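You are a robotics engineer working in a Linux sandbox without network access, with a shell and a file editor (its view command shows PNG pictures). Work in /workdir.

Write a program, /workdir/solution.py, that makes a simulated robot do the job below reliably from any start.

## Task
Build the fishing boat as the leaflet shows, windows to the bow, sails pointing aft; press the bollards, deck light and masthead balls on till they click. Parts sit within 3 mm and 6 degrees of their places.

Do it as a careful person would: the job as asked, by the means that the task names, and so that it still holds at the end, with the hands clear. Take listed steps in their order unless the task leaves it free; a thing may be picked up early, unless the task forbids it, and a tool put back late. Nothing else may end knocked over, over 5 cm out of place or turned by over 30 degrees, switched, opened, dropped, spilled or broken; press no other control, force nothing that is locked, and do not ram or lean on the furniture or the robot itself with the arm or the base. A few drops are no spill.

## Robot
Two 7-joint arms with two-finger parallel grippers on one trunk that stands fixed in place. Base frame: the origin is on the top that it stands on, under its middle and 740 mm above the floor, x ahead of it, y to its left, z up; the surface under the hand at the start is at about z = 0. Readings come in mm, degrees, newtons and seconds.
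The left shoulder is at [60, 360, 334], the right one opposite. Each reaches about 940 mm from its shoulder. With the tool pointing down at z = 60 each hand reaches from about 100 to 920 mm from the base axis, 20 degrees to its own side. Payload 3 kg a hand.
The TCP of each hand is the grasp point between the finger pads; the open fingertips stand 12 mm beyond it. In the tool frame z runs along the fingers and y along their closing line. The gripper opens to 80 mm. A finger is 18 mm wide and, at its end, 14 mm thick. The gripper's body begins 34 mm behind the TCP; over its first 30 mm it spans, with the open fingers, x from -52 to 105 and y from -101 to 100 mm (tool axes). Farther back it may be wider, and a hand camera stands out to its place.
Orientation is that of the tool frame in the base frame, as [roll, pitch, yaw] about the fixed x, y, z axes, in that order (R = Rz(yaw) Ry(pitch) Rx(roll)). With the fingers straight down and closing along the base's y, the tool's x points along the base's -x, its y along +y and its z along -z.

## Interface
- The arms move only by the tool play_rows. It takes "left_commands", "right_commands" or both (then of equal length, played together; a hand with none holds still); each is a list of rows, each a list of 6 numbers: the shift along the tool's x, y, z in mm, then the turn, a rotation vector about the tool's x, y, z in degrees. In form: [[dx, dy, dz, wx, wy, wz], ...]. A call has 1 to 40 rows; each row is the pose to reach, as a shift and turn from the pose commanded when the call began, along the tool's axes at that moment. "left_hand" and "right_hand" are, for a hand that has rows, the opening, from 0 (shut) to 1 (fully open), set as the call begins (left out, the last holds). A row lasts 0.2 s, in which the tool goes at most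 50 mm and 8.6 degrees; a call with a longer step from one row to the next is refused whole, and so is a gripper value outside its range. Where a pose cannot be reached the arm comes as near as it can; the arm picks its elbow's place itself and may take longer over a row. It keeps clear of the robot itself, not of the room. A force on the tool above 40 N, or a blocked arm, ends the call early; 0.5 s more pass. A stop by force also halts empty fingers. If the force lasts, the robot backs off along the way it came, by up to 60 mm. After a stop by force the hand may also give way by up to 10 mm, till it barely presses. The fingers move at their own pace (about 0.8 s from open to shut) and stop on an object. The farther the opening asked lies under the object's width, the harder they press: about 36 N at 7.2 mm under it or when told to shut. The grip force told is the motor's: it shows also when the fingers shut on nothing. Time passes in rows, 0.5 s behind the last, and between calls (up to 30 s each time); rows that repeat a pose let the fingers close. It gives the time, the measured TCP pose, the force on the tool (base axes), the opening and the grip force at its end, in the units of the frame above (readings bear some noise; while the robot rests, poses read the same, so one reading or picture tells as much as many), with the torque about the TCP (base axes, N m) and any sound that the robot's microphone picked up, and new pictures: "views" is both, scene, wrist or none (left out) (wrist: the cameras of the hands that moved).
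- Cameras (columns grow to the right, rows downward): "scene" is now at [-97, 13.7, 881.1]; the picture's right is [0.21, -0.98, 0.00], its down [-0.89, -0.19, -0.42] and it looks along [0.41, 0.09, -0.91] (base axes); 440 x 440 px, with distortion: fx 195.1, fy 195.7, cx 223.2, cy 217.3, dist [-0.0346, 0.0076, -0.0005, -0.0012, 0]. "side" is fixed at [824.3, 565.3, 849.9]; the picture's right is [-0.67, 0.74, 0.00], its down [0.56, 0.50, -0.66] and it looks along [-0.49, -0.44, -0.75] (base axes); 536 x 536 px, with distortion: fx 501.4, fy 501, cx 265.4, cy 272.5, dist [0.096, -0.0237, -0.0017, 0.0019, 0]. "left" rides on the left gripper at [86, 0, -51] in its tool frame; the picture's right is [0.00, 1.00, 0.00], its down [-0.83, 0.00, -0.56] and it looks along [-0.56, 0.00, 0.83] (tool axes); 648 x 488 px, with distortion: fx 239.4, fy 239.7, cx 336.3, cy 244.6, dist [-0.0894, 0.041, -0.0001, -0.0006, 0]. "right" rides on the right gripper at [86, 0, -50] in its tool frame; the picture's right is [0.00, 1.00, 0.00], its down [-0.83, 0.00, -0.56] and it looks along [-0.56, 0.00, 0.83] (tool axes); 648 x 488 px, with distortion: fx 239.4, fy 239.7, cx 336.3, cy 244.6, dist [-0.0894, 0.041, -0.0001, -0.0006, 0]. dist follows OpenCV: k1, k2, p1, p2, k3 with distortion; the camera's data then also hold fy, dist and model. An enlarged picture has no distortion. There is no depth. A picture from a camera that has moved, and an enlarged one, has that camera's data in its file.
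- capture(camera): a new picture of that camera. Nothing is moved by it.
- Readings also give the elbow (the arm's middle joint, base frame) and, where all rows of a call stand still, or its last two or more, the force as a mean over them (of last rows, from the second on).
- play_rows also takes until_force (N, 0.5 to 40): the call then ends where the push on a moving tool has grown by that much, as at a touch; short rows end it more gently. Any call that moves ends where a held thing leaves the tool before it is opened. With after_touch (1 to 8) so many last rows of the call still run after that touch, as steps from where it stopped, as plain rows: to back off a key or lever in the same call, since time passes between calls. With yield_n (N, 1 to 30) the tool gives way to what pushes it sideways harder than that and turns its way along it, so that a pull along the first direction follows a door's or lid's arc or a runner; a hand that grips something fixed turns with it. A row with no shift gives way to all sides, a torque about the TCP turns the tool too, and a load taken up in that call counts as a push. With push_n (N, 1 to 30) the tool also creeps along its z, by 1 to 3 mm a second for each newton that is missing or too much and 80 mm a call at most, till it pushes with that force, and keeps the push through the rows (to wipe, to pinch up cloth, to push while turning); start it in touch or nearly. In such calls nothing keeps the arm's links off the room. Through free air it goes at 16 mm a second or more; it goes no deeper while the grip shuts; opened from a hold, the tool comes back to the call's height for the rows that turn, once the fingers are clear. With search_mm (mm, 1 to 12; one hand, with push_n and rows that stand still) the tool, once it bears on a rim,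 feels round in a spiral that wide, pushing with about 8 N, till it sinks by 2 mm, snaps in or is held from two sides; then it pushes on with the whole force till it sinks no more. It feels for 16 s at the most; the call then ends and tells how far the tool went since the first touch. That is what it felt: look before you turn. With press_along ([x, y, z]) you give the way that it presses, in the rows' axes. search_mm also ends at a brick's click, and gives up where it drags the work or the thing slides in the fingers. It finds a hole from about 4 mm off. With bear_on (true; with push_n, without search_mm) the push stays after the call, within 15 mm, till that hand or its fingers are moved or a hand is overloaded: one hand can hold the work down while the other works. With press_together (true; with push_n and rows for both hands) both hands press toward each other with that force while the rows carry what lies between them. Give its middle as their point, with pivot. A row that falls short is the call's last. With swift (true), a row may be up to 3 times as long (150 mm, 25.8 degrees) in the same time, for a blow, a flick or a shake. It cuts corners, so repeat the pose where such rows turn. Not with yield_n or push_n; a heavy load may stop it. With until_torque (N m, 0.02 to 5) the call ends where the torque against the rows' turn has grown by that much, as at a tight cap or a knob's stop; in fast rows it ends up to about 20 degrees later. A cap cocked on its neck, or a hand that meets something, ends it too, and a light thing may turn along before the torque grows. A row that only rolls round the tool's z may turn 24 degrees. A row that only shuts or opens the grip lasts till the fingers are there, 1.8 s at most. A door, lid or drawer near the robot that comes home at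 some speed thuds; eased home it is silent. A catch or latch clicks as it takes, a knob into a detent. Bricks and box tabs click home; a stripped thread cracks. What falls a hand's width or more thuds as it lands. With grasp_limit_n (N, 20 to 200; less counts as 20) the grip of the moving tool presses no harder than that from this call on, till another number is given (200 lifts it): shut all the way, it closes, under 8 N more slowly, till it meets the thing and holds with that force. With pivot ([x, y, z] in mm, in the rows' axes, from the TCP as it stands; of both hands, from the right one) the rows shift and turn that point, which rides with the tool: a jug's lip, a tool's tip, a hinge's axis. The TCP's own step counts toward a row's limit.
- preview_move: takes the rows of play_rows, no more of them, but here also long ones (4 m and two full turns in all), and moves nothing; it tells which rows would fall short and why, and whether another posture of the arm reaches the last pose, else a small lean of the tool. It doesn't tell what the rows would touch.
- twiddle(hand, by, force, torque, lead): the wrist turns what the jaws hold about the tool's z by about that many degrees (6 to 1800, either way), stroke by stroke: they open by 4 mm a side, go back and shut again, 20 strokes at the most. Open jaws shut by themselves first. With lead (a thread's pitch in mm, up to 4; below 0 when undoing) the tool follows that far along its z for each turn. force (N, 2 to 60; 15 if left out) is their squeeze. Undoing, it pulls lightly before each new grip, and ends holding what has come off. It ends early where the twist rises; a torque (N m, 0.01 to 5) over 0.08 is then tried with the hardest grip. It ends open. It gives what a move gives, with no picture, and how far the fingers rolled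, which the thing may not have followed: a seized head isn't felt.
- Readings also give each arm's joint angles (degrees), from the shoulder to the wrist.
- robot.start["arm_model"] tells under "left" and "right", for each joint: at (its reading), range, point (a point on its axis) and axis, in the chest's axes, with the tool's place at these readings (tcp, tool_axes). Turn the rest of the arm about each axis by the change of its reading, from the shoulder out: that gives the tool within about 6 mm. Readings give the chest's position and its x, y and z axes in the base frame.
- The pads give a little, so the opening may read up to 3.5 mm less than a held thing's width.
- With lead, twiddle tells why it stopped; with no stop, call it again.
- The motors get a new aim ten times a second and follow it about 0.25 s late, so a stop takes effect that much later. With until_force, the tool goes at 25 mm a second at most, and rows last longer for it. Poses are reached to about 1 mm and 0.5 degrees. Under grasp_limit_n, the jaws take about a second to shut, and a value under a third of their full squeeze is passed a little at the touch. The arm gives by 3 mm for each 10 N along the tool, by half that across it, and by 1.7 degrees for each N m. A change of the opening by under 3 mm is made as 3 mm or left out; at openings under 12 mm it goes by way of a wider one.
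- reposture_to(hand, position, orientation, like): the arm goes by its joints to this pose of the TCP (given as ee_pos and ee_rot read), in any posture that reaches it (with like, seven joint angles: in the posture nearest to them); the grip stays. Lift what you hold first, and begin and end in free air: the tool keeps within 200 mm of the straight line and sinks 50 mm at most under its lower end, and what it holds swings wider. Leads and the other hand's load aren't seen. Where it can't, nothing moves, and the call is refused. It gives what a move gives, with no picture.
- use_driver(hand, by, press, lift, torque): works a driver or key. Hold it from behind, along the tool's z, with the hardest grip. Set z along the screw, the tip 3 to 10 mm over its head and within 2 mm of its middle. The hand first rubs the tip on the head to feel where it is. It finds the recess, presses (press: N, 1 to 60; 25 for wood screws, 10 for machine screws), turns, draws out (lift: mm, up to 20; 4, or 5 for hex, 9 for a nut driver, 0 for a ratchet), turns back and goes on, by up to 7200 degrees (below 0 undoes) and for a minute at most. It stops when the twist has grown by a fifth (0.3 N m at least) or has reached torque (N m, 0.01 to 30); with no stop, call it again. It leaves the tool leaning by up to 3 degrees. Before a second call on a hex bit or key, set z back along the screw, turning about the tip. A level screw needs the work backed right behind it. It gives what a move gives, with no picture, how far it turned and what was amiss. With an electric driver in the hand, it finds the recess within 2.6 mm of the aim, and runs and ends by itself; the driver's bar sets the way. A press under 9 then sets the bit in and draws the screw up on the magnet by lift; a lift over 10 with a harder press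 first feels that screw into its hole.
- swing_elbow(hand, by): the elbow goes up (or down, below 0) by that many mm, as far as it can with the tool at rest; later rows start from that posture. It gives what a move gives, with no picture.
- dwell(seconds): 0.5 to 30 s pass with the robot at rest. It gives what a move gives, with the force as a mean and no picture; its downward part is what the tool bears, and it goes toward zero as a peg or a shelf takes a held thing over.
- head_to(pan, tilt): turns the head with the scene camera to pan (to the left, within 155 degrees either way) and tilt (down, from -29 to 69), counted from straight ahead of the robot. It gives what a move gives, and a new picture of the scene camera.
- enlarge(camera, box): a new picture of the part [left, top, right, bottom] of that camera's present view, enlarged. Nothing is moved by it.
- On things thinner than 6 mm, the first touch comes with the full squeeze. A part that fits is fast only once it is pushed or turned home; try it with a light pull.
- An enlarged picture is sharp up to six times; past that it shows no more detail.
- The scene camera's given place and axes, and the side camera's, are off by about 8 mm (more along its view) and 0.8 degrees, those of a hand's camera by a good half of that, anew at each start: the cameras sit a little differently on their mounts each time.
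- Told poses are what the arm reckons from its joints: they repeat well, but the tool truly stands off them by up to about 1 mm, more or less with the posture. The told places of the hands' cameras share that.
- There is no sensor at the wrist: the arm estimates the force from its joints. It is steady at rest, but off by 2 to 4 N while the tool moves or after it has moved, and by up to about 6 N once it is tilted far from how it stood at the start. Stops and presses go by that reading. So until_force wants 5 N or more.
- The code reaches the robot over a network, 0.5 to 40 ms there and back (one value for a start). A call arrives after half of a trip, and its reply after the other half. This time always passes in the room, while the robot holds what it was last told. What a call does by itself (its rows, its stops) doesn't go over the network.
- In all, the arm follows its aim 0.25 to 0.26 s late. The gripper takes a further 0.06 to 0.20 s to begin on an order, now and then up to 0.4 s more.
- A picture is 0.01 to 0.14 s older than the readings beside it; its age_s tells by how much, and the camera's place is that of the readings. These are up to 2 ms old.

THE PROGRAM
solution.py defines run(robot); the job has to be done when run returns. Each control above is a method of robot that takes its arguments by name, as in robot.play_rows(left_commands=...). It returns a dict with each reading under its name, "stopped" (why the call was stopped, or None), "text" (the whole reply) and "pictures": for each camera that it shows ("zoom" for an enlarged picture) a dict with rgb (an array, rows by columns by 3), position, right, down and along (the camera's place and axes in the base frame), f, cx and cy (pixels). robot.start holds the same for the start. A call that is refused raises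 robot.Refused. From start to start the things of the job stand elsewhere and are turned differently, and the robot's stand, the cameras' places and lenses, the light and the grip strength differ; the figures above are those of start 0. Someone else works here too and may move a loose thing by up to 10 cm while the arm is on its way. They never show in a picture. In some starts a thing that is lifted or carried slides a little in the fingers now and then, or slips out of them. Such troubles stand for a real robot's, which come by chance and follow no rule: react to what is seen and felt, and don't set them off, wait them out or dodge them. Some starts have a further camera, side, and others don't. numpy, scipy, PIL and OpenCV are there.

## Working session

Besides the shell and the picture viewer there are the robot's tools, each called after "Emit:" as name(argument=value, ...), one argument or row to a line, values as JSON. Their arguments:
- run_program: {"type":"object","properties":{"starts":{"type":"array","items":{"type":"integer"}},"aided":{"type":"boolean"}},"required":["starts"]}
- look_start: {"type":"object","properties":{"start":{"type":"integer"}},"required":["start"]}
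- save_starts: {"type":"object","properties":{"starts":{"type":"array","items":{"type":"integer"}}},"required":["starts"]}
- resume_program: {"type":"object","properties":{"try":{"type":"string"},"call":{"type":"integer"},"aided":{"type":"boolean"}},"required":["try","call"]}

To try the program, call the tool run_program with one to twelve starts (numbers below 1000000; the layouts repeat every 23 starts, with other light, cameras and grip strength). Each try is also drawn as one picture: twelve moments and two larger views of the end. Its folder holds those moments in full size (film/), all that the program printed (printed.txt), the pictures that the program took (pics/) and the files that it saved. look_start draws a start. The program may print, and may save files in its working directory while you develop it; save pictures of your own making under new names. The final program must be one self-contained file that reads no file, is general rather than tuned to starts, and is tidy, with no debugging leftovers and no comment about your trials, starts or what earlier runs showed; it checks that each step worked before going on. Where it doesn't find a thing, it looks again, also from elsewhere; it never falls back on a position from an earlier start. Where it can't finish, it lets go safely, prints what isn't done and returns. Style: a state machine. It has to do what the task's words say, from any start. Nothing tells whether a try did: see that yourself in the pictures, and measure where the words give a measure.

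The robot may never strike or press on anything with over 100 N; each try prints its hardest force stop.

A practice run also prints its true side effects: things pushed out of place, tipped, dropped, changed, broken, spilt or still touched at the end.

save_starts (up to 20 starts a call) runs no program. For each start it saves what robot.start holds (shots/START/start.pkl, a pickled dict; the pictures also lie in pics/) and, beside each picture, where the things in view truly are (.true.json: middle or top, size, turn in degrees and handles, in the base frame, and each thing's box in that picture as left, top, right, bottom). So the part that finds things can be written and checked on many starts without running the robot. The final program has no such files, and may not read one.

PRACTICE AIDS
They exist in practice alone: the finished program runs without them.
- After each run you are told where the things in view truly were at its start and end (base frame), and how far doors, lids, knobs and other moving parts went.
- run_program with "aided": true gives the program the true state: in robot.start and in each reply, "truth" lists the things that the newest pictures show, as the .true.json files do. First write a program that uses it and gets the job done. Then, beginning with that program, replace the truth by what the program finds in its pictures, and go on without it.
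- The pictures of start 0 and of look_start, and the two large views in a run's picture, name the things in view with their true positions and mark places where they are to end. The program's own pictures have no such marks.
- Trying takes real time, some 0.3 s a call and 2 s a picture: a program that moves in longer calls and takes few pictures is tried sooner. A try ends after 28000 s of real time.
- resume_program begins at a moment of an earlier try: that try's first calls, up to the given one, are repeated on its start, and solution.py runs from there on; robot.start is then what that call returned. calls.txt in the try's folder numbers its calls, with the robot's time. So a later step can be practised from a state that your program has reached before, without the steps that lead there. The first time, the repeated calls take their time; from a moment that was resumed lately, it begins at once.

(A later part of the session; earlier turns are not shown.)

```bash
cd /workdir && cat src/i_scout.py
```

```text
# ---------------------------------------------------------------- finding things

ON_TABLE = (3, 3, 0, 0, 0, 4)       # how freely a fit may move a thing that rests on the table
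SPOT_HEIGHT = 12.0                  # how high over its floor the middle of an unknown part is taken to be
RAKE = 1.4                          # about how many degrees a mast leans aft under its sail


@dataclass
class Sighting:
    """A pose found in a picture, with how well the colours (cover) and the edges (share) agree."""

    kind: Kind
    pose: np.ndarray
    cover: float
    share: float

    @property
    def score(self):
        return self.cover + self.share

    @property
    def credible(self):
        return self.cover > 0.4 and self.share > 0.3 and self.score > 0.95


def settle(view, kind, matches, tries=3):
    """Fits the edges for the best few colour matches that differ in their turn; the best Sighting."""
    sightings, taken = [], []
    for cover, pose in matches:
        if cover < max(0.25, matches[0][0] - 0.2) or len(taken) == tries:
            break
        if all(np.linalg.norm(spin_of(inverse(other) @ pose)) > 25 for other in taken):
            taken.append(pose)
            upright_round = not kind.period and lean_of(pose) % 180 < 1
            spread = np.multiply(ON_TABLE, [1, 1, 1, 1, 1, not upright_round])
            pose, share = refine([view], kind.shape, pose, spread, about=kind.shape.middle)
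            sightings.append(Sighting(kind, pose, cover, share))
    return max(sightings, key=lambda sighting: sighting.score, default=Sighting(kind, matches[0][1], 0.0, 0.0))


def ringed(view, sighting):
    """How much of what the picture shows close round a sighting is bare table."""
    shape, middle = sighting.kind.shape, carry(sighting.pose, sighting.kind.shape.middle)
    rim = view.ground(view.project(carry(sighting.pose, shape.corners)), middle[2]) - middle
    ways = circle(1, 0, count=48)
    ring = middle + ways * ((rim @ ways.T).max(0)[:, None] + 3)
    ring = ring[view.shows(ring, view.screens, 3)]
    return (view.sample(view.mask("table"), ring).sum() + 1) / (len(ring) + 2)


def coverage(views, kind, pose):
    """How much of what the pictures would show of a part in that pose has its colours."""
    points, coloured = carry(pose, kind.shape.surface(2.5)), []
    for view in views:
        coloured += list(view.sample(view.mask(*kind.colours), points[view.shows(points, view.screens, 0.5)]))
    return sum(coloured) / (len(coloured) + 5)


def facing(views, kind, pose):
    """Above 0 where the pictures show a part's tokens as in that pose, below 0 where they show it end for end."""
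    vote, ways = 0.0, ((pose, 1), (kind.flipped(pose), -1))
    for view, (middle, normal), (placed, way) in itertools.product(views, kind.tokens, ways):
        points = carry(placed, middle + np.cross(normal, grid(*[(-2, 2)] * 3)))
        frontal = max(unit(view.eye - points[0]) @ placed[:3, :3] @ normal - 0.15, 0)
        walled = view.sample(view.mask(kind.colours[0]), points)
        vote += way * frontal * np.mean(view.shows(points, view.screens, 1) * (1 - 2 * walled))
    return vote


def faced(views, part, pose):
    """The pose, turned end for end if the part's tokens say so; in doubt, the way that it was known to stand."""
    if not part.kind.tokens:
        return pose
    normal = part.kind.tokens[0][1]
    known = 0 if part.pose is None else 0.1 * (pose[:3, :3] @ normal) @ (part.pose[:3, :3] @ normal)
    return part.kind.flipped(pose) if facing(views, part.kind, pose) + known < 0 else pose


def examine(view, kind, point, reach, rests, floor=0.0):
    """The best Sighting of a part that lies on that floor in one of the rests, its middle seen about at the point."""
    best, pixel = None, view.project(point)
    for rest, period in rests:
        at = [*view.ground(pixel, floor + carry(rest, kind.shape.middle)[2])[:2], floor]
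        poses = [frame(at, yaw) @ rest for yaw in np.arange(0, period or 1, 6)]
        sighting = settle(view, kind, sweep(view, kind.shape, kind.colours, poses, reach), 4)
        if best is None or sighting.score > best.score + 0.12:
            best = sighting
        if best.score > 1.7:
            break
    return best


class Scout:
    """Keeps the world up to date from the cameras' pictures."""

    def __init__(self, robot, world):
        self.robot, self.world = robot, world
        self.axes = np.arange(-100.0, 900, 10), np.arange(-850.0, 850, 10)
        self.cells = grid(*self.axes, [0.0])
        self.seen = np.zeros(len(self.cells), bool)     # cells of the table that a camera has had in free view
        self.bare = np.zeros(len(self.cells), bool)     # those that showed the table's own colour
        self.searched = np.zeros(len(self.cells), bool)     # those that a hand's camera has seen from near by
        self.strangers = []                             # spots that were looked at closely and are no part
        self.tumbled = set()                            # the kinds of parts that may lie any way up
        self.lost = set()                               # the steps whose parts have gone missing
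        self.head_correction = np.eye(4)

    def balanced(self, view, green=TABLE_GREEN):
        """Balances a wide picture by the table in it."""
        some = self.cells[::7][self.world.on_table(self.cells[::7], 80)]
        some = some[view.shows(some, self.world.screens(), 10)]
        return view.balance(np.median(view.sample(view.rgb, some), 0) if len(some) > 25 else green)

    def head_view(self, picture):
        view = View(picture, self.head_correction)
        view.robot = [self.world.beads(arm) for arm in self.world.arms]
        return self.balanced(view)

    def head_zoom(self):
        """The table as the head sees it, enlarged."""
        whole = View(self.robot.start["pictures"]["scene"])
        (near, right), (far, left) = self.world.table
        pixels = whole.project(grid([near + 100, far], [right - 40, left + 40], [0.0]))
        size = whole.size * min(1, np.max(np.ptp(pixels, axis=0) / whole.size))
        corner = np.clip((pixels.min(0) + pixels.max(0) - size) / 2, 0, whole.size - size)
        box = np.r_[corner, corner + size].round().astype(int).tolist()
        return self.head_view(self.robot.enlarge(camera="scene", box=box)["pictures"]["zoom"])

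    def measure_table(self, view, reach):
        """Moves the table's far, left and right edges to where its colour ends, if that shows in the picture."""
        table, screens = self.world.table, self.world.screens()
        for corner, axis in ((1, 0), (1, 1), (0, 1)):
            across = table[corner, axis] + (2 * corner - 1) * span(reach, 2)
            along = np.arange(table[0, 1 - axis] + 100, table[1, 1 - axis] - 30, 15)
            points = grid(along, across, [0.0])[:, [1 - axis, axis, 2]].reshape(len(along), -1, 3)
            green = view.sample(view.mask("table"), points) & view.frames(points, 3)
            green = ndimage.binary_opening(green, np.ones((1, 10)))
            last = len(across) - 1 - green[:, ::-1].argmax(1)
            lines = np.flatnonzero(last < len(across) - 5)
            lines = lines[view.shows(points[lines, last[lines] + 4], screens, 6)]
            ends = across[last[lines]]
            alike = np.abs(ends[:, None] - ends) < 7
            if len(ends) and alike.sum(1).max() >= 7:
                table[corner, axis] = np.median(ends[alike[alike.sum(1).argmax()]])

    def find_furniture(self, view):
        """Finds the hull, the leaflet and the rack anywhere on the table; tells whether all three were there."""
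        world = self.world
        middle = np.r_[world.table.mean(0), 0]
        for thing, yaws in ((world.hull, span(177, 6)), (world.leaflet, span(40, 4)), (world.rack, span(177, 6))):
            known = [other for other in (world.hull, world.leaflet) if other.pose is not None and other is not thing]
            view.screens = [(other.shape, other.pose) for other in known]
            at, allowed = middle, None if thing is world.leaflet else world.on_table
            for reach in (500, 40):
                poses = [frame(at, yaw) for yaw in yaws]
                matches = sweep(view, thing.shape, thing.kind.colours, poses, reach, allowed)
                at = matches[0][1][:3, 3]
            cover, pose = matches[0]
            pose = search(view, thing.shape, [pose @ frame(yaw=yaw) for yaw in span(5, 1)],
                          grid(span(16, 2), span(16, 2), [0.0]))
            sighting = settle(view, thing.kind, [(cover, pose), *matches])
            if not sighting.credible:
                return False
            thing.put(sighting.pose)
        world.rack.put(max((world.rack.pose @ frame(yaw=yaw) for yaw in (0, 180)), key=self.rack_likeness(view)))
        return True

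    def rack_likeness(self, view):
        """A measure of how well the rack, with what it holds, agrees with the picture in a given pose."""
        riders = self.world.riders(self.world.rack)

        def likeness(pose):
            on_rack = [np.eye(4), *(rider.local for rider in riders[1:])]
            return fit([(view, rider.shape) for rider in riders],
                       lambda x: [inverse(view.pose) @ pose @ nudge(x) @ local for local in on_rack],
                       (3, 3, 1e-3, 1e-3, 1e-3, 2), (3, 2))[1]

        return likeness

    def realign(self, view, hull):
        """Takes the hull's pose as a hand's camera has measured it, and corrects the head's findings by that."""
        error = (hull[:3, 3] - self.world.hull.pose[:3, 3]) * [1, 1, 0]
        view.pose = shifted(view.pose, error)
        self.head_correction = inverse(view.told) @ view.pose
        self.world.hull.put(hull)
        self.world.table += error[:2]
        for thing in (self.world.rack, self.world.leaflet):
            thing.put(shifted(thing.pose, error))

    def track(self, view, thing):
        """Measures one of the large things anew. None: too little of it is in view; else whether it was there."""
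        view.screens = self.world.screens([thing])
        points = carry(thing.pose, Sight(view, thing.shape, inverse(view.pose) @ thing.pose).points)
        if len(points) < 100 or np.sqrt(np.linalg.eigvalsh(np.cov(points[:, :2].T))[0]) < 18:
            return None
        before = refine([view], thing.shape, thing.pose, np.zeros(6), (2,))[1]
        pose = search(view, thing.shape, [thing.pose @ frame(yaw=yaw) for yaw in span(2, 1)],
                      grid(span(14, 2), span(14, 2), [0.0]))
        pose, share = refine([view], thing.shape, pose, ON_TABLE, (4, 3, 2))
        evidence = share * len(points)
        if share > max(0.45, before + 0.1) and (evidence > 0.8 * thing.evidence or (share > 0.65 and evidence > 250)):
            thing.put(pose)
            thing.evidence = evidence
        thing.evidence = max(thing.evidence, before * len(points))
        return max(share, before) > 0.3

    def note_bare(self, view):
        """Notes which cells the picture shows bare; returns those that it shows from well above."""
        rays = self.cells - view.eye
        shown = np.flatnonzero(np.linalg.norm(rays[:, :2], axis=1) < -1.2 * rays[:, 2])
        shown = shown[view.shows(self.cells[shown], self.world.screens(self.world.clutter), 6)]
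        self.seen[shown] = True
        self.bare[shown] |= view.sample(view.mask("table"), self.cells[shown])
        return shown

    def next_target(self, hints):
        """The point of the table that is most worth a look, or None once all of it has been searched.

        hints: (point, how far round it a missing part may well be).
        """
        world = self.world
        left = np.flatnonzero(~self.searched & world.on_table(self.cells, 20) & (self.cells[:, 0] > 0))
        laden = [*world.riders(world.hull), *world.riders(world.rack)] if self.missing() else []
        left = left[~screened(4000 * UP, self.cells[left], world.screens(laden), 8)]
        if not len(left):
            return None
        worth = np.zeros(len(self.cells))
        for point, reach in hints:
            worth[left] += reach ** -2 / (1 + (np.linalg.norm(self.cells[left] - point * [1, 1, 0], axis=1) / reach) ** 4)
        worth *= np.where(self.bare, 1, 5)
        worth = ndimage.gaussian_filter(worth.reshape(len(self.axes[0]), -1), 7).ravel()
        target = self.cells[left[worth[left].argmax()]]
        self.searched |= np.linalg.norm(self.cells - target, axis=1) < 45
        return target

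    def start_over(self):
        """Forgets where it has looked."""
        self.searched[:] = False
        self.strangers = []

    def map_clutter(self):
        """Takes what covers the table and is nothing known for an obstacle, and trusts the rest to be free."""
        world = self.world
        covered = np.flatnonzero(self.seen & ~self.bare & world.on_table(self.cells, 15))
        covered = covered[~screened(4000 * UP, self.cells[covered], world.screens(world.clutter), 22)]
        image = np.isin(np.arange(len(self.cells)), covered).reshape(len(self.axes[0]), -1)
        labels, count = ndimage.label(ndimage.binary_opening(image, np.ones((3, 3))))
        world.clutter = []
        for label in range(1, count + 1):
            points = (self.cells[labels.ravel() == label, None, :2] + grid([-8, 8], [-8, 8])).reshape(-1, 2)
            outline = cv2.convexHull(points.astype(np.float32))[:, 0]
            world.clutter.append(fixture([prism(outline, 0, min(110.0, 1.5 * np.ptp(points, axis=0).max()))]))
        world.unknown = 0.0

    def loose(self, hand=None):
        """The parts that are not on the rack, on the boat or in that hand."""
        return [part for part in self.world.parts.values()
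                if part.parent is None and (hand is None or part is not hand.load)]

    def missing(self):
        """The steps whose parts have been lost and not found again."""
        return [step for step in STEPS if step in self.lost and self.world.parts[step].pose is None]

    def forget_moved(self, view, hand):
        """Forgets the place of a loose part where the picture shows the bare table instead."""
        for part in self.loose(hand):
            if part.pose is not None and np.linalg.norm(part.pose[:3, 3] - view.eye) < 450:
                points = carry(part.pose, (part.shape.corners + part.shape.middle) / 2)
                shown = view.shows(points, self.world.screens([part]), 3)
                if shown.mean() > 0.7 and view.sample(view.mask("table"), points[shown]).mean() > 0.8:
                    part.local = None

    def patches(self, view, foreign, floor, counts):
        """A halved picture's patches of a part's size, of the floor's points that count: (point, radius)."""
        where = np.argwhere(foreign)
        points = view.ground(2.0 * where[:, ::-1], floor + SPOT_HEIGHT * bool(floor))
        rays = points - view.eye
        asked = np.linalg.norm(rays[:, :2], axis=1) < -1.6 * rays[:, 2]
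        asked[asked] = counts(points[asked])
< truncated lines 281-290 >
...sqrt(abs(np.linalg.eigvalsh(np.cov(points[:, :2].T, bias=True))[0]))
            radius = np.linalg.norm(points - point, axis=1).max()
            if len(points) * pixel ** 2 > 45 and breadth > 7 and radius < 95 and view.within(pixels, 6).all():
                found.append((point, radius))
        return sorted(found, key=lambda spot: -spot[1])

    def spots(self, view):
        """What may be a part: on the table, anything unknown; on the boat and the rack, a lost part's colour."""
        world = self.world
        found = self.patches(view, ~view.mask("table")[::2, ::2], 0.0, lambda points: world.on_table(points, 8))
        for step, (thing, floor) in itertools.product(self.missing(), ((world.hull, DECK), (world.rack, RACK_TOP))):
            coloured = ndimage.binary_opening(view.mask(step.kind.colours[0]), np.ones((4, 4)))[::2, ::2]
            found += self.patches(view, coloured, floor, lambda points, under=thing: screened(
                4000 * UP, points - (SPOT_HEIGHT + 4) * UP, [(under.shape, under.pose)], -2))
        return found

    def rests(self, kind):
        """The ways in which a loose part of that kind may lie."""
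        return kind.rests if kind in self.tumbled else kind.rests[:1 + kind.topples]

    def identify(self, hand, point, radius):
        """Looks closely at a spot, and notes the part that lies there; tells whether there was one."""
        view, floor = hand.look(point, 1.1 * radius + 12), round(point[2] - SPOT_HEIGHT)
        view.screens = self.world.screens([*self.loose(hand), *self.world.clutter])
        around = point + grid(span(radius + 2, 1), span(radius + 2, 1), [0.0])
        around = around[view.shows(around, self.world.screens(self.world.clutter))]
        kinds = [step.kind for step in self.missing()] if floor else [part.kind for part in self.loose(hand)]
        sightings = [examine(view, kind, point, 6 + max(0.4 * kind.shape.radius, radius - 0.7 * kind.shape.radius),
                             self.rests(kind), floor)
                     for kind in dict.fromkeys(kinds) if view.sample(view.mask(kind.colours[0]), around).sum() > 25]
        best = max(sightings, key=lambda sighting: sighting.score, default=None)
        if best is None or not best.credible or (best.share < 0.45 if floor else ringed(view, best) < 0.6):
            return False

        def doubt(part):
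            """It is the part known to lie there, else a missing one, else the nearest, which has been moved."""
            return 12 if part.pose is None else gap(part.pose, best.pose)

        part = min((part for part in self.loose(hand) if part.kind is best.kind), key=doubt)
        if doubt(part) < 140:
            part.put(faced([view], part, best.pose))
        return doubt(part) < 140

    def look_at_pegs(self, hand, wide):
        """Looks whether a lost part has dropped on to its peg on the rack or on the boat."""
        world = self.world
        for step in self.missing():
            part, homes = world.parts[step], [(world.hull.pose @ frame(step.seat), world.hull)]
            for home, parent in homes + ([(world.rack.pose @ frame(step.racked), world.rack)] if step.racked else []):
                top = carry(home, [part.shape.high * UP])
                if part.pose is None and np.linalg.norm(top - wide.eye) < 450 and wide.shows(top, margin=15)[0]:
                    part.put(home, parent)
                    sighting = self.measure_fitted([self.close_view(hand, part, 30)], step, home)
                    if not sighting.credible or sighting.share < 0.45:
                        part.local = part.parent = None

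    def wide(self, hand):
        view = self.balanced(hand.look(), hand.green)
        hand.green = view.green
        return view

    def scan(self, hand, view=None):
        """Takes in what a hand's camera shows; tells whether the hull and the rack still stand where they stood."""
        world = self.world
        view = view or self.wide(hand)
        steady = [self.track(view, thing) for thing in (world.hull, world.rack, world.leaflet)]
        if False in steady[:2]:
            return False
        self.measure_table(view, 40)
        self.forget_moved(view, hand)
        self.look_at_pegs(hand, view)
        tried = list(self.strangers)
        spots = self.spots(view)
        while spots:
            point, radius = spots.pop(0)
            if all(np.linalg.norm(point - other) + abs(radius - size) > 8 + size / 4 for other, size in tried):
                tried.append((point, radius))
                if not self.identify(hand, point, radius):
                    self.strangers.append((point, radius))
                elif radius > 20:
                    spots = self.spots(view)
        shown = self.note_bare(view)
        self.searched[shown] |= self.bare[shown]
        return True

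    def close_view(self, hand, part, margin=8.0):
        """An enlarged picture of a part, with everything else as screens."""
        view = hand.look(carry(part.pose, part.shape.corners), margin)
        view.screens = self.world.screens([part, *self.world.clutter])
        return view

    def find_again(self, hand, part):
        """Measures a part from close by; returns the view, or None, forgetting its place, if it isn't there."""
        view = self.close_view(hand, part, 16)
        if part.parent is None:
            lowest = carry(part.pose, part.shape.corners)[:, 2].min()
            rests = sorted(self.rests(part.kind), key=lambda rest: rest[0][2, :3] @ part.pose[2, :3] < 0.7)
            sighting = examine(view, part.kind, carry(part.pose, part.shape.middle), 12, rests,
                               min((0.0, RACK_TOP, DECK), key=lambda floor: abs(floor - lowest)))
            pose, found = faced([view], part, sighting.pose), sighting.credible
        else:
            turns_ = [part.pose @ frame(yaw=yaw) for yaw in span(24 if part.kind.period else 0, 3)]
            pose = search(view, part.shape, turns_, grid(span(4, 0.5), span(4, 0.5), [0.0]))
            pose, share = refine([view], part.shape, pose, (1, 1, 0.3, 1, 1, 3 if part.kind.period else 0))
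            found = share > 0.35
        if not found:
            part.local = part.parent = None
            return None
        part.put(pose, part.parent)
        return view

    @staticmethod
    def triangulate(views, part, pose):
        """A part's pose, height included, from views at several distances; None if the last shows it gone."""
        turn = 3 if part.kind.period or lean_of(pose) > 45 else 0
        lean = 0.05 if part.parent is None else 1.0
        pose, _ = refine(views, part.shape, pose, (1.5, 1.5, 1, lean, lean, turn), (8, 5, 3, 2, 2), part.shape.middle)
        hidden = len(Sight(views[-1], part.shape, inverse(views[-1].pose) @ pose).points) < 30
        share = refine(views[-1:], part.shape, pose, (0.7, 0.7, 0.7, 0, 0, 0), (8, 4, 2))[1]
        return pose if hidden or share > 0.25 else None

    def measure_grip(self, hand, pressed=False):
        """Looks at the held part, since it may have sagged or swung between the pads, or been pressed up.

        A small part that has slid towards the camera looks much as if it had sagged, which is far likelier.
        """
        view, part = self.close_view(hand, hand.load), hand.load
        shape, before = part.shape, part.pose
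        pads = view.tool @ PAD_MIDDLE
        level = unit(np.cross(pads[:3, 1], UP))
        pads[:3, :3] = np.c_[level, pads[:3, 1], np.cross(level, pads[:3, 1])]
        size, lever = min(shape.radius / 40, 1) ** 2, max(0.4, shape.radius / 45)
        swings, slides = span(20 * size, 1 / lever), grid(span(8 * size, 0.5), [0], span(5, 0.5) + (4.5 if pressed else -3))
        odds = 1 / (1 + 0.04 * np.hypot(np.hypot(slides[:, 0] / size, 0.5 * slides[:, 2]), lever * swings[:, None] / size))
        poses = [pads @ frame(rotation=spin([0, swing, 0])) @ inverse(pads) @ before for swing in swings]
        spread = (0.4 * size, 0.5, 0.4, 0.5 * size, size, (0.01, 2, 0.5)[len(part.kind.widths) if part.kind.period else 0])
        fits = []
        for pose, widths in (before, (4, 3, 2)), (search(view, shape, poses, slides @ pads[:3, :3].T, odds), (6, 4, 3, 2)):
            x, share = fit([(view, shape)], lambda y: [inverse(view.pose) @ pads @ nudge(y) @ inverse(pads) @ pose],
                           spread, widths)
            fits.append((pads @ nudge(x) @ inverse(pads) @ pose, share))
        pose, share = fits[1] if fits[1][1] > max(fits[0][1] + 0.08, 0.4) else fits[0]
        hand.grip = inverse(pose) @ view.tool
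        hand.stand(view.tool)
        return fits

    def measure_seat(self, hand, step, wide):
        """The pose in which the held part will sit, from the hull or from the part that is to carry it."""
        world = self.world
        view = hand.look(carry(world.hull.pose, np.add(step.seat, step.slide * UP)), 0.6 * step.kind.shape.radius + 20)
        wide.screens = view.screens = world.screens([world.hull])
        hull, _ = refine([wide], HULL.shape, world.hull.pose, (2, 2, 1, 0.1, 0.1, 1), (3, 2, 2), step.seat)
        hull, _ = refine([view], HULL.shape, hull, (0.3, 0.3, 0, 0, 0, 0), (4, 3, 2))
        world.hull.put(hull)
        if step.on:
            carrier = world.parts[step.on]
            if step.kind is BALL:
                self.measure_lean(view, step.on)
            wide.screens = view.screens = world.screens([carrier])
            spread = (0.5, 0.5, 0.3, 0.1, 0.1, 2) if carrier.kind.period else (0.2, 0.2, 0.1, 0.7, 0.7, 0)
            carrier.put(refine([wide, view], carrier.shape, carrier.pose, spread, (10, 7, 5, 3, 2, 2))[0], world.hull)
        return world.seat(step)

    def measure_lean(self, view, mast):
        """Finds how far its sail's weight has pulled a mast aft, in the play of the socket."""
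        world, sail = self.world, next(step for step in STEPS if step.on is mast and step.racked)
        bottom = sail.seat[2] - mast.seat[2]
        shape = rigged_mast_shape(bottom, bottom + sail.kind.shape.high[2])
        view.screens = world.screens([world.parts[mast], world.parts[sail]])
        leans = grid(span(2.25, 0.75), span(2.25, 0.75), [0.0])
        poses = [world.hull.pose @ frame(mast.seat, rotation=spin(lean - [0, RAKE, 0])) for lean in leans]
        pose = search(view, shape, poses, grid(span(0.8, 0.4), span(0.8, 0.4), [0.0]),
                      1 / (1 + 0.04 * np.linalg.norm(leans, axis=1, keepdims=True)))
        pose, _ = refine([view], shape, pose, (0.3, 0.3, 0.1, 0.5, 0.5, 0), (5, 3, 2))
        world.parts[mast].put(pose, world.hull)
        world.parts[sail].put(pose @ frame(bottom * UP, yaw_of(world.parts[sail].local)), world.hull)

    def measure_fitted(self, views, step, seat):
        """Fits a part to the pictures: in that seat, unless it clearly stands proud, turned or tipped."""
        part, kind, shape = self.world.parts[step], step.kind, step.kind.shape
        seat = aligned(kind, seat, part.pose)
        yaws, heights = span(180 if kind.period == 360 else 0, 3), np.arange(0, min(step.slide, 25) + 2, 0.5)
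        odds = 1 / (1 + np.hypot(0.01 * heights, np.minimum(0.004 * np.abs(yaws), 0.05)[:, None]))
        likely = [seat, part.pose][:len(views)]
        poses = [search(views[-1], shape, [seat @ frame(yaw=yaw) for yaw in yaws], np.outer(heights, UP), odds)]
        for axis in () if kind.pegged else circle(1, 0, count=4):
            tipped = [frame(rotation=spin(axis * lean)) for lean in range(7, 21, 2)]
            tipped = [seat @ shifted(pose, -carry(pose, shape.corners)[:, 2].min() * UP) for pose in tipped]
            poses.append(search(views[-1], shape, tipped, np.outer(span(4, 0.5), seat[:3, :3] @ np.cross(axis, UP))))
        sightings = []
        for pose in likely + poses:
            pose, _ = refine(views, shape, pose, (0.4, 0.4, 0.5, 0.4, 0.4, 2 if kind.period else 0))
            shares = [refine([view], shape, pose, (0.4, 0.4, 0.2, 0, 0, 0), (4, 2))[1] for view in views]
            shown = [len(Sight(view, shape, inverse(view.pose) @ pose).points) + 1e-3 for view in views]
            sightings.append(Sighting(kind, pose, coverage(views, kind, pose), np.average(shares, weights=shown)))
        best = sightings[np.argmax([sighting.score + 0.15 * (k < len(likely)) for k, sighting in enumerate(sightings)])]
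        part.put(faced(views, part, best.pose), part.parent)
        return best


def calibrate(hand, hull, hull_views, finger_views):
    """Finds how the hand's camera truly sits, from pictures of the hull and of the open fingers.

    Returns the hull's pose, or None if the pictures don't agree.
    """
    seen = []
    for view in hull_views:
        matches = sweep(view, HULL.shape, HULL.colours, [hull @ frame(yaw=yaw) for yaw in span(6, 2)], 40)
        pose = search(view, HULL.shape, [matches[0][1] @ frame(yaw=yaw) for yaw in span(2, 1)],
                      grid(span(10, 2), span(10, 2), span(8, 4)))
        seen.append(inverse(view.pose) @ refine([view], HULL.shape, pose, (5, 5, 5, 1, 1, 2))[0])
    start = hull_views[0].pose @ seen[0]
    start = frame(start[:3, 3] * [1, 1, 0], yaw_of(start))
    hull_pairs = [(view, HULL.shape) for view in hull_views]
    finger_pairs = [(view, FINGER) for view in finger_views for _ in range(2)]

    def hulls(x):
        return [inverse(view.told @ nudge(x)) @ start @ nudge(x[6:]) for view in hull_views]

    def fingers(x):
        return [inverse(hand.mount @ nudge(x)) @ frame(x[12:15]) @ pose
                for pose in finger_poses(80 + x[15])] * len(finger_views)

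    def misses(x, tips=()):
        corners = HULL.shape.corners[::25]
        return np.concatenate([x / spread,
                               *((carry(a, corners) - carry(b, corners)).ravel() for a, b in zip(hulls(x), seen)),
                               *(300 * (unit(finger[:3, 3]) - unit(tip)) for finger, tip in zip(fingers(x), tips))])

    spread = np.array([6, 6, 6, 1, 1, 1, 10, 10, 0.7, 0.1, 0.1, 3, 0.35, 0.35, 0.35, 0.4])
    x = least_squares(misses, np.zeros(len(spread)), loss="soft_l1").x
    tips = []
    for (view, _), finger in zip(finger_pairs, fingers(x)):
        view.robot = []
        shifts = grid(span(5, 0.4), span(5, 0.4), [0.0]) @ view.pose[:3, :3].T
        tips.append(carry(inverse(view.pose), search(view, FINGER, [view.pose @ finger], shifts)[:3, 3]))
    x = least_squares(misses, x, loss="soft_l1", args=(tips,)).x
    x, _ = fit(hull_pairs + finger_pairs, lambda y: hulls(y) + fingers(y), spread, (6, 5, 4, 3, 2, 2), x)
    checks = [*zip(hull_pairs, hulls(x)), *zip(finger_pairs, fingers(x))]
    shares = [fit([pair], lambda _, pose=pose: [pose], [1.0], (2,))[1] for pair, pose in checks]
    if min(min(shares[:len(hull_pairs)]), np.median(shares[len(hull_pairs):])) < 0.4:
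        return None
    hand.correction, hand.mount = nudge(x), frame(-x[12:15]) @ hand.mount
    pose = start @ nudge(x[6:])
    return frame(pose[:3, 3] * [1, 1, 0], yaw_of(pose))
```

```bash
cd /workdir && cat src/j_builder.py | head -290
```

```text
# ---------------------------------------------------------------- the job

MID_LOOK = 35.0         # an empty hand takes a second look this high over its grip
LAST_LOOK = 3.0         # a held part gets a last look this high over its peg
TRIAL_PRESS, GENTLE_PRESS, FIRM_PRESS = 9.0, 15.0, 29.0     # N: on a rim, against rubbing, and to make a part click
# Where to feel for a peg, from its measured place: along the camera's view, where that is least sure, and across.
FEELERS = ((0, 0), (1.7, 0), (-1.7, 0), (0, 1.7), (0, -1.7), (3.4, 0), (-3.4, 0), (0, 0))
TOLERANCES = (2.5, 4.0, 5.0)    # how proud (mm), how turned and how tipped (degrees) a fitted part may look
ATTEMPTS = 40           # how often one step may look round, plan or recover


class State(enum.Enum):
    LOOK_ROUND = enum.auto()
    CALIBRATE = enum.auto()
    SEARCH = enum.auto()
    PLAN = enum.auto()
    APPROACH = enum.auto()
    TAKE = enum.auto()
    CARRY = enum.auto()
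    SET_ASIDE = enum.auto()
    SIGHT = enum.auto()
    AIM = enum.auto()
    SET_ON = enum.auto()
    PRESS = enum.auto()
    LIFT_OFF = enum.auto()
    LET_GO = enum.auto()
    PUSH_HOME = enum.auto()
    CHECK = enum.auto()
    RECOVER = enum.auto()
    GIVE_UP = enum.auto()
    FINISH = enum.auto()
    DONE = enum.auto()


class Builder:
    """The state machine. Each state is a method that returns the next state."""

    def __init__(self, robot):
        self.world = World(robot.start)
        self.hands = {arm: Hand(robot, self.world, arm) for arm in self.world.arms}
        self.planner = Planner(self.world)
        self.scout = Scout(robot, self.world)
        self.scout.measure_table(self.scout.head_view(robot.start["pictures"]["scene"]), 250)
        self.uncalibrated = list(self.hands.values())
        self.todo = list(STEPS)
        self.cramped = None         # the parts to be set aside ahead of their turn, with the tries left for each
        self.attempts = 0           # at the present step
        self.feelers = []           # the offsets that are left to try for its peg
        self.setbacks = 0           # how often the held part's way had to be planned anew
        self.rejected = False       # the step's part is on the boat, but has to be taken and set on again
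        self.pushes = 0             # how often the fingertips have pressed on it
        self.felt = False           # they have felt how high it stands
        self.trouble = None         # the latest thing that went wrong
        self.hints = []             # where lost parts may well be: (point, how far round it)
        self.overview = None        # the head's picture of the table
        self.transfer = None        # the plan for the part in work
        self.hand = None            # the hand that carries it out
        self.views = []             # close views of the part before it is gripped
        self.seat = None            # where the part is to end, as last measured

    def run(self, state=State.LOOK_ROUND):
        while state is not State.DONE:
            if state in (State.LOOK_ROUND, State.PLAN, State.RECOVER):
                self.attempts += 1
                state = state if self.attempts <= ATTEMPTS else State.GIVE_UP
            try:
                state = getattr(self, state.name.lower())()
            except Trouble as trouble:
                self.trouble, state = trouble, State.RECOVER

    @property
    def step(self):
        return self.todo[0]

    @property
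    def part(self):
        return self.transfer.part

    def can_rest(self, hand, rest):
        return hand.stands_at(rest) or self.world.arm_room(hand.arm, rest, hand.arm.spheres, [hand.load])[0] > -LEEWAY

    def park(self, hand, posture=None):
        for rest in self.planner.rests(hand.arm) if posture is None else [posture]:
            if self.can_rest(hand, rest):
                return hand.travel(rest)
        raise Blocked(f"no place to park the {hand.name} arm")

    def go(self, reach, idle):
        """Parks the other arm and travels to the reach, which is not tried again if that fails."""
        hand, other = self.hands[reach.arm], self.hands[self.world.other(reach.arm)]
        try:
            if not self.can_rest(other, idle):
                self.park(hand)
            self.park(other, idle)
            hand.travel(reach.posture)
        except Blocked:
            self.world.refused[reach.arm].append(reach.posture)
            raise
        return hand

    def go_best(self, find_reach, hands=None):
        """Sends the hand with the cheapest reach there; returns that hand, or None if neither has a reach."""
        options = []
        for hand in hands or [hand for hand in self.hands.values() if not hand.load]:
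            for idle in self.planner.idles(hand.arm):
                reach = find_reach(hand.arm, idle)
                if reach:
                    options.append((reach.cost + self.planner.parking(hand.arm, idle), reach, idle))
                    break
        return self.go(*min(options, key=lambda option: option[0])[1:]) if options else None

    def go_and_look(self, point, distance, hands=None, **how):
        return self.go_best(lambda arm, idle: self.planner.viewpoint(arm, point, distance, idle=idle, **how), hands)

    def look_round(self):
        """With the arms out of the way, the head finds the hull, the rack and the leaflet."""
        for hand in self.hands.values():
            self.park(hand)
        self.overview = self.scout.head_zoom()
        if not self.scout.find_furniture(self.overview):
            raise Trouble("the hull, the rack or the leaflet is not to be seen")
        self.scout.measure_table(self.overview, 250)
        self.world.unknown = min(self.world.unknown, 110.0)
        return State.CALIBRATE if self.uncalibrated else State.SEARCH

    def calibrate(self):
        """One hand learns how its camera sits, from three views of the hull."""
        hand, hull = self.uncalibrated[0], self.world.hull.pose
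        middle = carry(hull, DECK * UP)
        hull_views, finger_views = [], []
        for side in ((-1, 0), (0.4, -hand.arm.side), (0.4, hand.arm.side)):
            if self.go_and_look(middle, 240, [hand], slants=(20, 10), side=side, skip=[self.world.hull]):
                hull_views.append(self.scout.wide(hand))
                finger_views.append(hand.look(hand.pose[:3, 3], 62))
        hull = calibrate(hand, hull, hull_views, finger_views) if len(hull_views) > 1 else None
        if hull is None:
            raise Trouble(f"the {hand.name} camera's pictures of the hull don't agree")
        if len(self.uncalibrated) == len(self.hands):
            self.scout.realign(self.overview, hull)
        self.uncalibrated.remove(hand)
        self.scout.scan(hand)
        if self.uncalibrated:
            return State.CALIBRATE
        self.scout.note_bare(self.overview)
        return State.SEARCH

    def search(self):
        """Looks at one more piece of the table, till every part has been found."""
        if all(part.pose is not None for part in self.world.parts.values()):
            if self.world.unknown:
                self.scout.map_clutter()
            self.hints = []
            return State.PLAN
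        spots = [(point, 25.0) for point, radius in self.scout.spots(self.overview) if radius < 65 and not self.hints]
        target = self.scout.next_target([*self.hints, *spots, (self.world.hull.pose[:3, 3], 300.0)])
        if target is None:
            self.scout.start_over()
            self.scout.tumbled |= {part.kind for part in self.world.parts.values() if part.pose is None}
            self.attempts += ATTEMPTS // 4
            raise Trouble("a part is nowhere to be seen")
        hand = self.go_and_look(target, 350)
        if hand and not self.scout.scan(hand):
            return State.LOOK_ROUND
        return State.SEARCH

    def miss(self, part, point, reach):
        """Notes that a part has to be looked for round a point."""
        part.local = part.parent = None
        self.rejected, self.pushes, self.felt = False, 0, False
        self.scout.lost |= {step for step in self.todo if self.world.parts[step] is part}
        self.hints.append((point, reach))
        self.scout.start_over()
        return State.SEARCH

    def next_transfer(self):
        """What brings the job on: saving a part from being boxed in, the step itself, or making the step possible."""
        planner, parts, bare = self.planner, self.world.parts, self.scout.cells[self.scout.bare]
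        if self.cramped is None:
            self.cramped = {parts[step]: 4 for step in self.todo[1:] if planner.boxed_in(self.todo, step, bare)}
        for step in self.todo[1:]:
            transfer = self.cramped.get(parts[step]) and planner.staging(self.todo, step, bare)
            if transfer:
                self.cramped[parts[step]] -= 1
                return transfer
        part = parts[self.step]
        transfer = planner.transfer(part, planner.seats(self.step))
        for step in sorted(self.todo, key=lambda step: gap(parts[step].pose, part.pose)):
            if not transfer and not step.racked and gap(parts[step].pose, part.pose) < 150:
                transfer = planner.staging(self.todo, step, bare)
        return transfer

    def plan(self):
        if not self.todo:
            return State.FINISH
        if self.hand and self.hand.load:
            self.transfer.place = None
            self.setbacks += 1
            return State.CARRY
        if self.world.parts[self.step].parent is self.world.hull and not self.rejected:
            return State.CHECK
        self.transfer = self.next_transfer()
        if not self.transfer:
            self.world.forget_refusals()
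            self.attempts += ATTEMPTS // 4
            raise Trouble(f"no way to bring the {self.step.name} to its place")
        self.hand = self.hands[self.transfer.pick.arm]
        return State.APPROACH

    def approach(self):
        """Goes to where the part is expected, and makes sure that it still lies there."""
        hand, part, transfer, hold = self.hand, self.part, self.transfer, self.transfer.hold
        planned = transfer.pick.pose @ inverse(hold["stance"])
        self.go(transfer.pick, transfer.idle)
        hand.release(hold["opening"])
        if not self.scout.scan(hand):
            return State.LOOK_ROUND
        if part.pose is not None and gap(part.pose, planned) > 15:
            return State.SEARCH
        view = part.pose is not None and self.scout.find_again(hand, part)
        if not view:
            return self.miss(part, planned[:3, 3], 100.0)
        found = aligned(part.kind, part.pose, planned)
        room = self.planner.hand_room((found @ hold["stance"])[None], APPROACH, hold["opening"], [part],
                                      lean=hold["lean"])[0]
        if gap(found, planned) > 6 or angle(found, planned) > 8 or room <= -LEEWAY:
            return State.SEARCH
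        part.put(found, part.parent)
        self.views = [view]
        return State.TAKE

    def take(self):
        """Comes down round the part in two stages, measuring it at each, then grips and lifts it."""
        hand, part, hold = self.hand, self.part, self.transfer.hold
        pose, parent, top = part.pose, part.parent, hand.pose[2, 3]
        hand.dive(hold["lean"])
        for height, pace in ((MID_LOOK, 12), (0.0, 5)):
            if not hand.glide(raised(pose @ hold["stance"], height, hold["lean"]), pace, until_force=10):
                self.world.refused[hand.arm].append(self.transfer.pick.posture)
                raise Blocked("the fingers didn't get round the part")
            self.views.append(self.scout.close_view(hand, part))
            pose = self.scout.triangulate(self.views, part, pose)
            if pose is None:
                raise Trouble("the part is not where it was")
        if not hand.grasp(part, pose, hold):
            hand.release(hold["opening"])
            raise Trouble("the grip missed the part")
        if not hand.withdraw(**({"until_force": 14} if parent else {})):
            hand.way_out = top
            hand.glide(pose @ hand.grip, 5, until_force=10)
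            hand.let_go(hold["opening"], pose, parent)
            raise Blocked("the part didn't come free")
        self.setbacks = 0
        return State.CARRY

    def replan_place(self, choices):
        """Finds a new way to put the part down, as it now sits in the fingers."""
        transfer = self.transfer
        transfer.hold["grip"] = self.hand.grip
        idles = [transfer.idle, *self.planner.idles(self.hand.arm)]
        for targets in choices:
            for drop, idle in itertools.product((0, 2, 4, 8, 12) if targets.aside else (0, 2, 4), idles):
                place = self.planner.placing(self.hand.arm, self.part, transfer.hold, targets.raised(drop), idle)
                if place:
                    transfer.targets, transfer.place, transfer.idle = targets.raised(drop), place, idle
                    return
        self.world.forget_refusals()
        raise Trouble("no way to put the part down")

    def free_spots(self):
        return self.planner.free_spots(self.part, self.scout.cells[self.scout.bare])

    def carry(self):
        """Brings the held part over its target, and looks how it sits in the fingers.

        A part that has twice failed to go on is rather set aside, to be gripped anew.
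        """
        transfer = self.transfer
        if transfer.place is None:
            seats, spots = self.planner.seats(self.step), self.free_spots()
            anew = self.setbacks > 1 and not self.step.racked
            self.replan_place([spots] if transfer.targets.aside else [spots, seats] if anew else [seats, spots])
        self.go(transfer.place, transfer.idle)
        self.scout.measure_grip(self.hand)
        if self.has_slid():
            return State.PLAN
        self.feelers = list(FEELERS)
        return State.SET_ASIDE if transfer.targets.aside else State.SIGHT

    def has_slid(self):
```

```bash
cd /workdir && cat src/j_builder.py | tail -n +291
```

```text
        """Whether the part sits so differently in the fingers that the plan no longer holds."""
        transfer, grip, index = self.transfer, self.hand.grip, self.transfer.place.index
        room = self.planner.hand_room(transfer.targets.poses[[index]] @ grip, transfer.targets.heights[index],
                                      transfer.hold["width"] + RELEASE_PLAY, [self.part])[0]
        return room <= -LEEWAY or gap(transfer.hold["grip"], grip) > 6 or angle(transfer.hold["grip"], grip) > 7

    def set_aside(self):
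        """Lowers the part on to the table, to take it anew from there."""
        hand, part, transfer = self.hand, self.part, self.transfer
        rest = transfer.targets.poses[transfer.place.index]
        hand.dive()
        hand.glide(shifted(rest, 7 * UP) @ hand.grip, 5, until_force=8)
        hand.glide(shifted(rest, -1 * UP) @ hand.grip, 1.5, until_force=6)
        if gap(part.pose, rest) > 6:
            raise Trouble("something lies where the part was to be set down")
        hand.let_go(transfer.hold["width"] + RELEASE_PLAY, rest)
        if lean_of(rest) > 45:
            self.scout.tumbled.add(part.kind)
        self.cramped.pop(part, None)
        return State.PLAN

    def sight(self):
        """Measures the seat from above. A ball would hide its masthead, so the hand draws back from that."""
        hand = self.hand
        if self.step.kind is BALL:
            hand.glide(hand.pose @ frame(18 * CAMERA_MOUNT[:3, 1]), 10, until_force=10)
        wide = self.scout.wide(hand)
        if self.scout.track(wide, self.world.hull) is False:
            return State.LOOK_ROUND
        self.seat = self.scout.measure_seat(hand, self.step, wide)
        hand.dive()
        return State.AIM

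    def seated_tool(self, height):
        """The tool's pose with the held part that high over its seat."""
        return aligned(self.part.kind, self.seat, self.part.pose) @ frame(height * UP) @ self.hand.grip

    def height(self):
        """How high the held part is over its seat."""
        return (inverse(self.seat) @ self.part.pose)[2, 3]

    def last_height(self):
        """How high over its seat the held part is to be let go."""
        target = self.transfer.targets.poses[self.transfer.place.index]
        return max(target[2, 3] - self.seat[2, 3], 0) + 0.6

    def aim(self):
        """Brings the held part close over its peg, looking again at how it sits in the fingers."""
        hand, across = self.hand, self.hand.pose[:3, 1]
        feeler = np.dot(self.feelers.pop(0), [np.cross(across, UP), across])
        for _ in range(3):
            if not hand.glide(shifted(self.seated_tool(self.step.slide + LAST_LOOK), feeler), 8, until_force=14):
                self.world.refused[hand.arm].append(self.transfer.place.posture)
                raise Blocked(f"something is in the way over the {self.step.name}'s place")
            self.scout.measure_grip(hand)
            if self.has_slid():
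                hand.withdraw()
                return State.PLAN
            if gap(hand.pose, shifted(self.seated_tool(self.height()), feeler)) < 0.7:
                break
        hand.tare()
        return State.PRESS if self.step.kind.clicks else State.SET_ON

    def sink(self, height, pace):
        """Goes down along the peg till the held part is that high over its seat, or meets something."""
        self.hand.glide(shifted(self.hand.pose, (height - self.height()) * self.seat[:3, 2]), pace, until_force=7)

    def bear_down(self, force, travel):
        """Presses on the held part, and looks whether it has given way in the fingers instead."""
        self.hand.press(force, travel)
        if not self.hand.clicked:
            self.scout.measure_grip(self.hand, pressed=True)

    def lower(self, height, pace):
        """Brings the held part down to that height, pressing gently where it rubs; tells whether it got there."""
        for _ in range(4):
            self.sink(height, pace)
            stop = self.height()
            if stop > height + 1:
                self.bear_down(GENTLE_PRESS, min(stop - height, 5))
            if self.height() < height + 1 or self.height() > stop - 3:
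                break
        return self.height() < height + 2.5

    def set_on(self):
        """Slides the part down its peg, slowly at first."""
        end = self.last_height()
        if self.lower(max(self.step.slide - 4.5, end), 1.5) and (self.lower(end, 4) or self.height() < end + 10):
            return State.LET_GO
        return State.LIFT_OFF

    def press(self):
        """Presses the held part on: lightly till it is past the rim of its peg, and only then firmly."""
        self.sink(self.last_height() + 1, 1.5)
        for force, depth in ((TRIAL_PRESS if self.feelers else FIRM_PRESS, 2.5), (FIRM_PRESS, 4)):
            self.bear_down(force, self.height() + 1.2)
            if self.hand.clicked:
                break
            if self.height() > self.step.slide - depth:
                return State.LIFT_OFF
        return State.LET_GO

    def lift_off(self):
        """The part has met the rim of its peg: lifts it, to try a little to the side."""
        self.hand.withdraw()
        if not self.feelers:
            raise Trouble(f"the {self.step.name} doesn't go on")
        return State.SIGHT

    def let_go(self):
        seat = aligned(self.part.kind, self.seat, self.world.hull.pose)
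        self.rejected, self.pushes, self.felt = False, 0, False
        self.hand.let_go(self.transfer.hold["width"] + RELEASE_PLAY, seat, self.world.hull)
        return State.CHECK

    def push_home(self):
        """Presses the part on with the shut fingertips, which also feel how high it stands."""
        part = self.part
        self.pushes += 1
        hand = self.go_best(lambda arm, idle: self.planner.prod(arm, part, idle))
        if hand:
            self.hand = hand
            hand.release(0)
            self.scout.track(self.scout.wide(hand), self.world.hull)
            hand.dive()
            hand.clicked = False
            top, tip = part.shape.high * UP, FINGERTIP * UP
            hand.glide(shifted(hand.pose, carry(part.pose, top + 5 * UP) - carry(hand.pose, tip)), 5, until_force=7)
            hand.tare()
            hand.press(FIRM_PRESS if part.kind.clicks else GENTLE_PRESS, 13)
            if part.kind.clicks:
                part.put(shifted(part.pose, (carry(hand.pose, tip) - carry(part.pose, top)) * UP), self.world.hull)
                self.felt = True
            hand.withdraw()
        return State.CHECK

    def faults(self):
        """How far the step's part stands proud of its seat, and by how much it is turned and tipped."""
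        local, period = self.part.local, self.part.kind.period
        return np.array([local[2, 3] - self.step.seat[2], period and abs(wrap(yaw_of(local), period)), lean_of(local)])

    def look_from_abeam(self, part, distance):
        """Takes a free hand to where its camera sees a part on the boat from the side; returns the view, or None."""
        hull = self.world.hull.pose
        side = hull[:2, 1] * np.sign(part.local[1, 3].round(-1) or -hull[:2, 1] @ hull[:2, 3])
        hand = self.go_and_look(carry(part.pose, part.shape.middle), distance, slants=(40, 30, 50, 20), side=side,
                                skip=[part])
        if hand:
            self.scout.track(self.scout.wide(hand), self.world.hull)
            return self.scout.close_view(hand, part, 14)
        return None

    def inspect(self):
        """Measures the part on the boat, from a second side if one picture leaves doubt; tells whether it is there."""
        step, part = self.step, self.part
        views = [self.scout.close_view(self.hand, part, 14)]
        sighting = self.scout.measure_fitted(views, step, self.world.seat(step))
        if step.kind.clicks and sighting.cover > 0.4:
            return True
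        unsure = step.kind.tokens and facing(views, step.kind, part.pose) < 0.3
        if unsure or not sighting.credible or (self.faults() > TOLERANCES).any():
            view = self.look_from_abeam(part, 200)
            sighting = self.scout.measure_fitted([*views, view], step, self.world.seat(step)) if view else sighting
        return sighting.cover > 0.25 and (step.kind.clicks or sighting.share > 0.3)

    def check(self):
        """A part is in place once it has clicked, or is seen or felt there. Else it is pressed, retaken or sought."""
        step, part = self.step, self.part
        if not (step.kind.clicks and self.hand.clicked):
            if not (self.faults()[0] > -3.5 if self.felt else self.inspect()):
                return self.miss(part, part.pose[:3, 3], 150.0)
            proud, turned, tipped = self.faults() > TOLERANCES
            if self.pushes < 2 and (proud or tipped or step.kind.clicks):
                return State.PUSH_HOME
            if turned or tipped or self.faults()[0] > (2.5 if self.felt else 5):
                self.rejected = True
                return State.PLAN
        part.local = frame(step.seat, yaw_of(part.local))
        self.todo.pop(0)
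        self.attempts = 0
        self.world.forget_refusals()
        return State.PLAN

    def free_hands(self):
        """Gets the hands into free air, noting a part that has slipped out."""
        if isinstance(self.trouble, Slipped) and self.trouble.hand.load:
            hand = self.trouble.hand
            self.scout.tumbled.add(hand.load.kind)
            self.miss(hand.load, hand.pose[:3, 3], 80.0)
            hand.load = None
        for hand in self.hands.values():
            hand.withdraw()

    def recover(self):
        """Picks the job up from what is known."""
        self.free_hands()
        return State.LOOK_ROUND if self.uncalibrated else State.SEARCH

    def give_up(self):
        """Puts down what is held: on a free spot if it can, else on what lies under the hand."""
        hand = self.hand
        with contextlib.suppress(Trouble):
            self.free_hands()
            if hand and hand.load:
                self.replan_place([self.free_spots()])
                self.go(self.transfer.place, self.transfer.idle)
                self.set_aside()
        with contextlib.suppress(Trouble):
            if hand and hand.load:
                hand.dive()
                hand.glide(shifted(hand.pose, -hand.pose[2, 3] * UP), 12, until_force=8)
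                hand.let_go(hand.opening + RELEASE_PLAY, hand.load.pose)
        print(f"Not done: {', '.join(step.name for step in self.todo)} ({self.trouble}).")
        return State.FINISH

    def finish(self):
        for hand in self.hands.values():
            with contextlib.suppress(Trouble):
                self.park(hand)
        return State.DONE


def run(robot):
    Builder(robot).run()
```

```bash
cd /workdir && cat dev/ev.py && cat dev/q7.py && cat dev/seg.sh
```

```text
# offline access to the looks of a run: looks(RUN) -> events; stage(e) -> (builder, hand, view) as at that look
import sys,io; A=sys.argv[1:]; sys.argv=['x']; exec(open('/workdir/dev/replay.py').read().split("if __name__")[0])
LOG=io.StringIO()
class R: n=0
REC=R
calls_of=functools.cache(calls_of)
def runs(*specs): return [f'{int(d.split("/")[-1][:3])}_{d.split("start")[-1]}' for s in specs for d in sorted(glob.glob(f'/workdir/runs/{int(s.split("_")[0]):03d}_start{(s+"_*").split("_")[1]}'))]
@functools.cache
def looks(run):
    f=open(rundir(run)+'/events.pkl','rb'); out=[]
    while True:
        try: out.append(dict(pickle.load(f),run=run))
        except EOFError: return out
def at(run,call): return next(e for e in looks(run) if e['call']==call)
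@functools.cache
def builder(run):
    F=Fake(run); F.by={c[0]:c for c in F.c}; b=Builder(F); b.fake=F; return b
class One:
    Refused=Exception
    def __init__(s,r): s.r=r
    def __getattr__(s,n): return lambda **k:s.r
def stage(e):
    b=builder(e['run']); W=b.world; by=restore(W,e); b.by=by
    for h in b.hands.values():
        d=e['hands'][h.name]; h.correction,h.mount,h.green=(np.array(d[k]) for k in('correction','mount','green'))
        h.load=by.get(d['load']); h.grip=None if d['grip'] is None else np.array(d['grip']); W.postures[h.arm]=np.array(d['q']); W.openings[h.arm]=e['open'][h.name]
    b.todo=[s for s in STEPS if s.name not in e['done']]; b.scout.tumbled={s.kind for s in STEPS if s.name in e['tumbled']}
    h=next(h for h in b.hands.values() if h.name==e['by']); r=with_pics(e['run'],e['call'],b.fake.by[e['call']][3])
    h.robot=One(r); h.pose=np.eye(4)
    v=_look(h,*(() if h.name in r['pictures'] else (np.array([0.,0,200]),50))).balance(e['green']); v.call=e['call']
    return b,h,v
def truth_at(run,call):
    c=[c for c in calls_of(run) if c[0]<=call and isinstance(c[3],dict) and c[3].get('truth')]; return c[-1][3]['truth']
def crop(v,shape,poses,S=300,label='',grow=.62):
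    px=v.project(carry(poses[0],shape.corners)); c=(px.min(0)+px.max(0))/2; r=np.ptp(px,axis=0).max()*grow; sc=min(S/2/r,6)
    im=draw(v,[(shape,p) for p in poses],sc)
    im=cv2.getRectSubPix(im,(S,S),tuple((c*sc).tolist())); cv2.putText(im,label,(3,14),0,.45,(255,255,0),1); return im
def sheet(ims,cols,path='/workdir/v/a.png'):
    ims=list(ims)
    while len(ims)%cols: ims.append(0*ims[0])
    cv2.imwrite(path,np.vstack([np.hstack(ims[i:i+cols]) for i in range(0,len(ims),cols)]))
exec(open('/workdir/dev/ev.py').read())
ims=[]
for run in runs('29'):
    for e in looks(run):
        if 'find_again' in e['caller'] and 'fish' in (e.get('part') or '') and len(ims)<12:
            b,h,v=stage(e); part=b.by[e['part']]; v.screens=b.world.screens([part])
            out=[]
            for rest,period in part.kind.rests:
                k=Kind(part.kind.shape,part.kind.colours,180); k.rests=[(rest,period)]
                s=examine(v,k,carry(part.pose,part.shape.middle),12,True); out.append('%.2f+%.2f'%(s.cover,s.share))
            P=frame(part.pose[:3,3]*[1,1,0],yaw_of(part.pose)); pts=carry(P,grid(span(12,1),span(18,1),[22.]))
            w=v.sample(v.mask('white'),pts).mean(); c=v.sample(v.mask(part.kind.colours[0]),pts).mean()
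            _print(run,e['call'],e['part'][:6],*out,'white %.2f own %.2f'%(w,c))
            if len(ims)<8: ims.append(crop(v,part.shape,[part.pose],240,run))
sheet(ims,4)
#!/bin/bash
# seg.sh RUN_START from to : compact log lines between two call numbers
d=$(ls -d /workdir/runs/$(printf %03d ${1%_*})_start${1#*_}); python3 - "$d/log.txt" $2 $3 "$4" <<'PY'
import sys,re
f,a,b,pat=sys.argv[1],int(sys.argv[2]),int(sys.argv[3]),sys.argv[4]
for l in open(f):
    m=re.match(r'\s*\[(\d+)\]',l)
    if m and a<=int(m[1])<=b and not re.search('examine|ringed|find:|track:|settle',l) and (not pat or re.search(pat,l)):
        l=re.sub(r'-?0\.0\b(?!\d)','0',l); l=re.sub(r'\s+',' ',l).replace('until_force','uf').replace('-0. ','0 ').replace(' 0. ',' 0 '); l=re.sub(r' \d+\.\ds ?$','',l)
        print(l.strip()[:175])
PY
```

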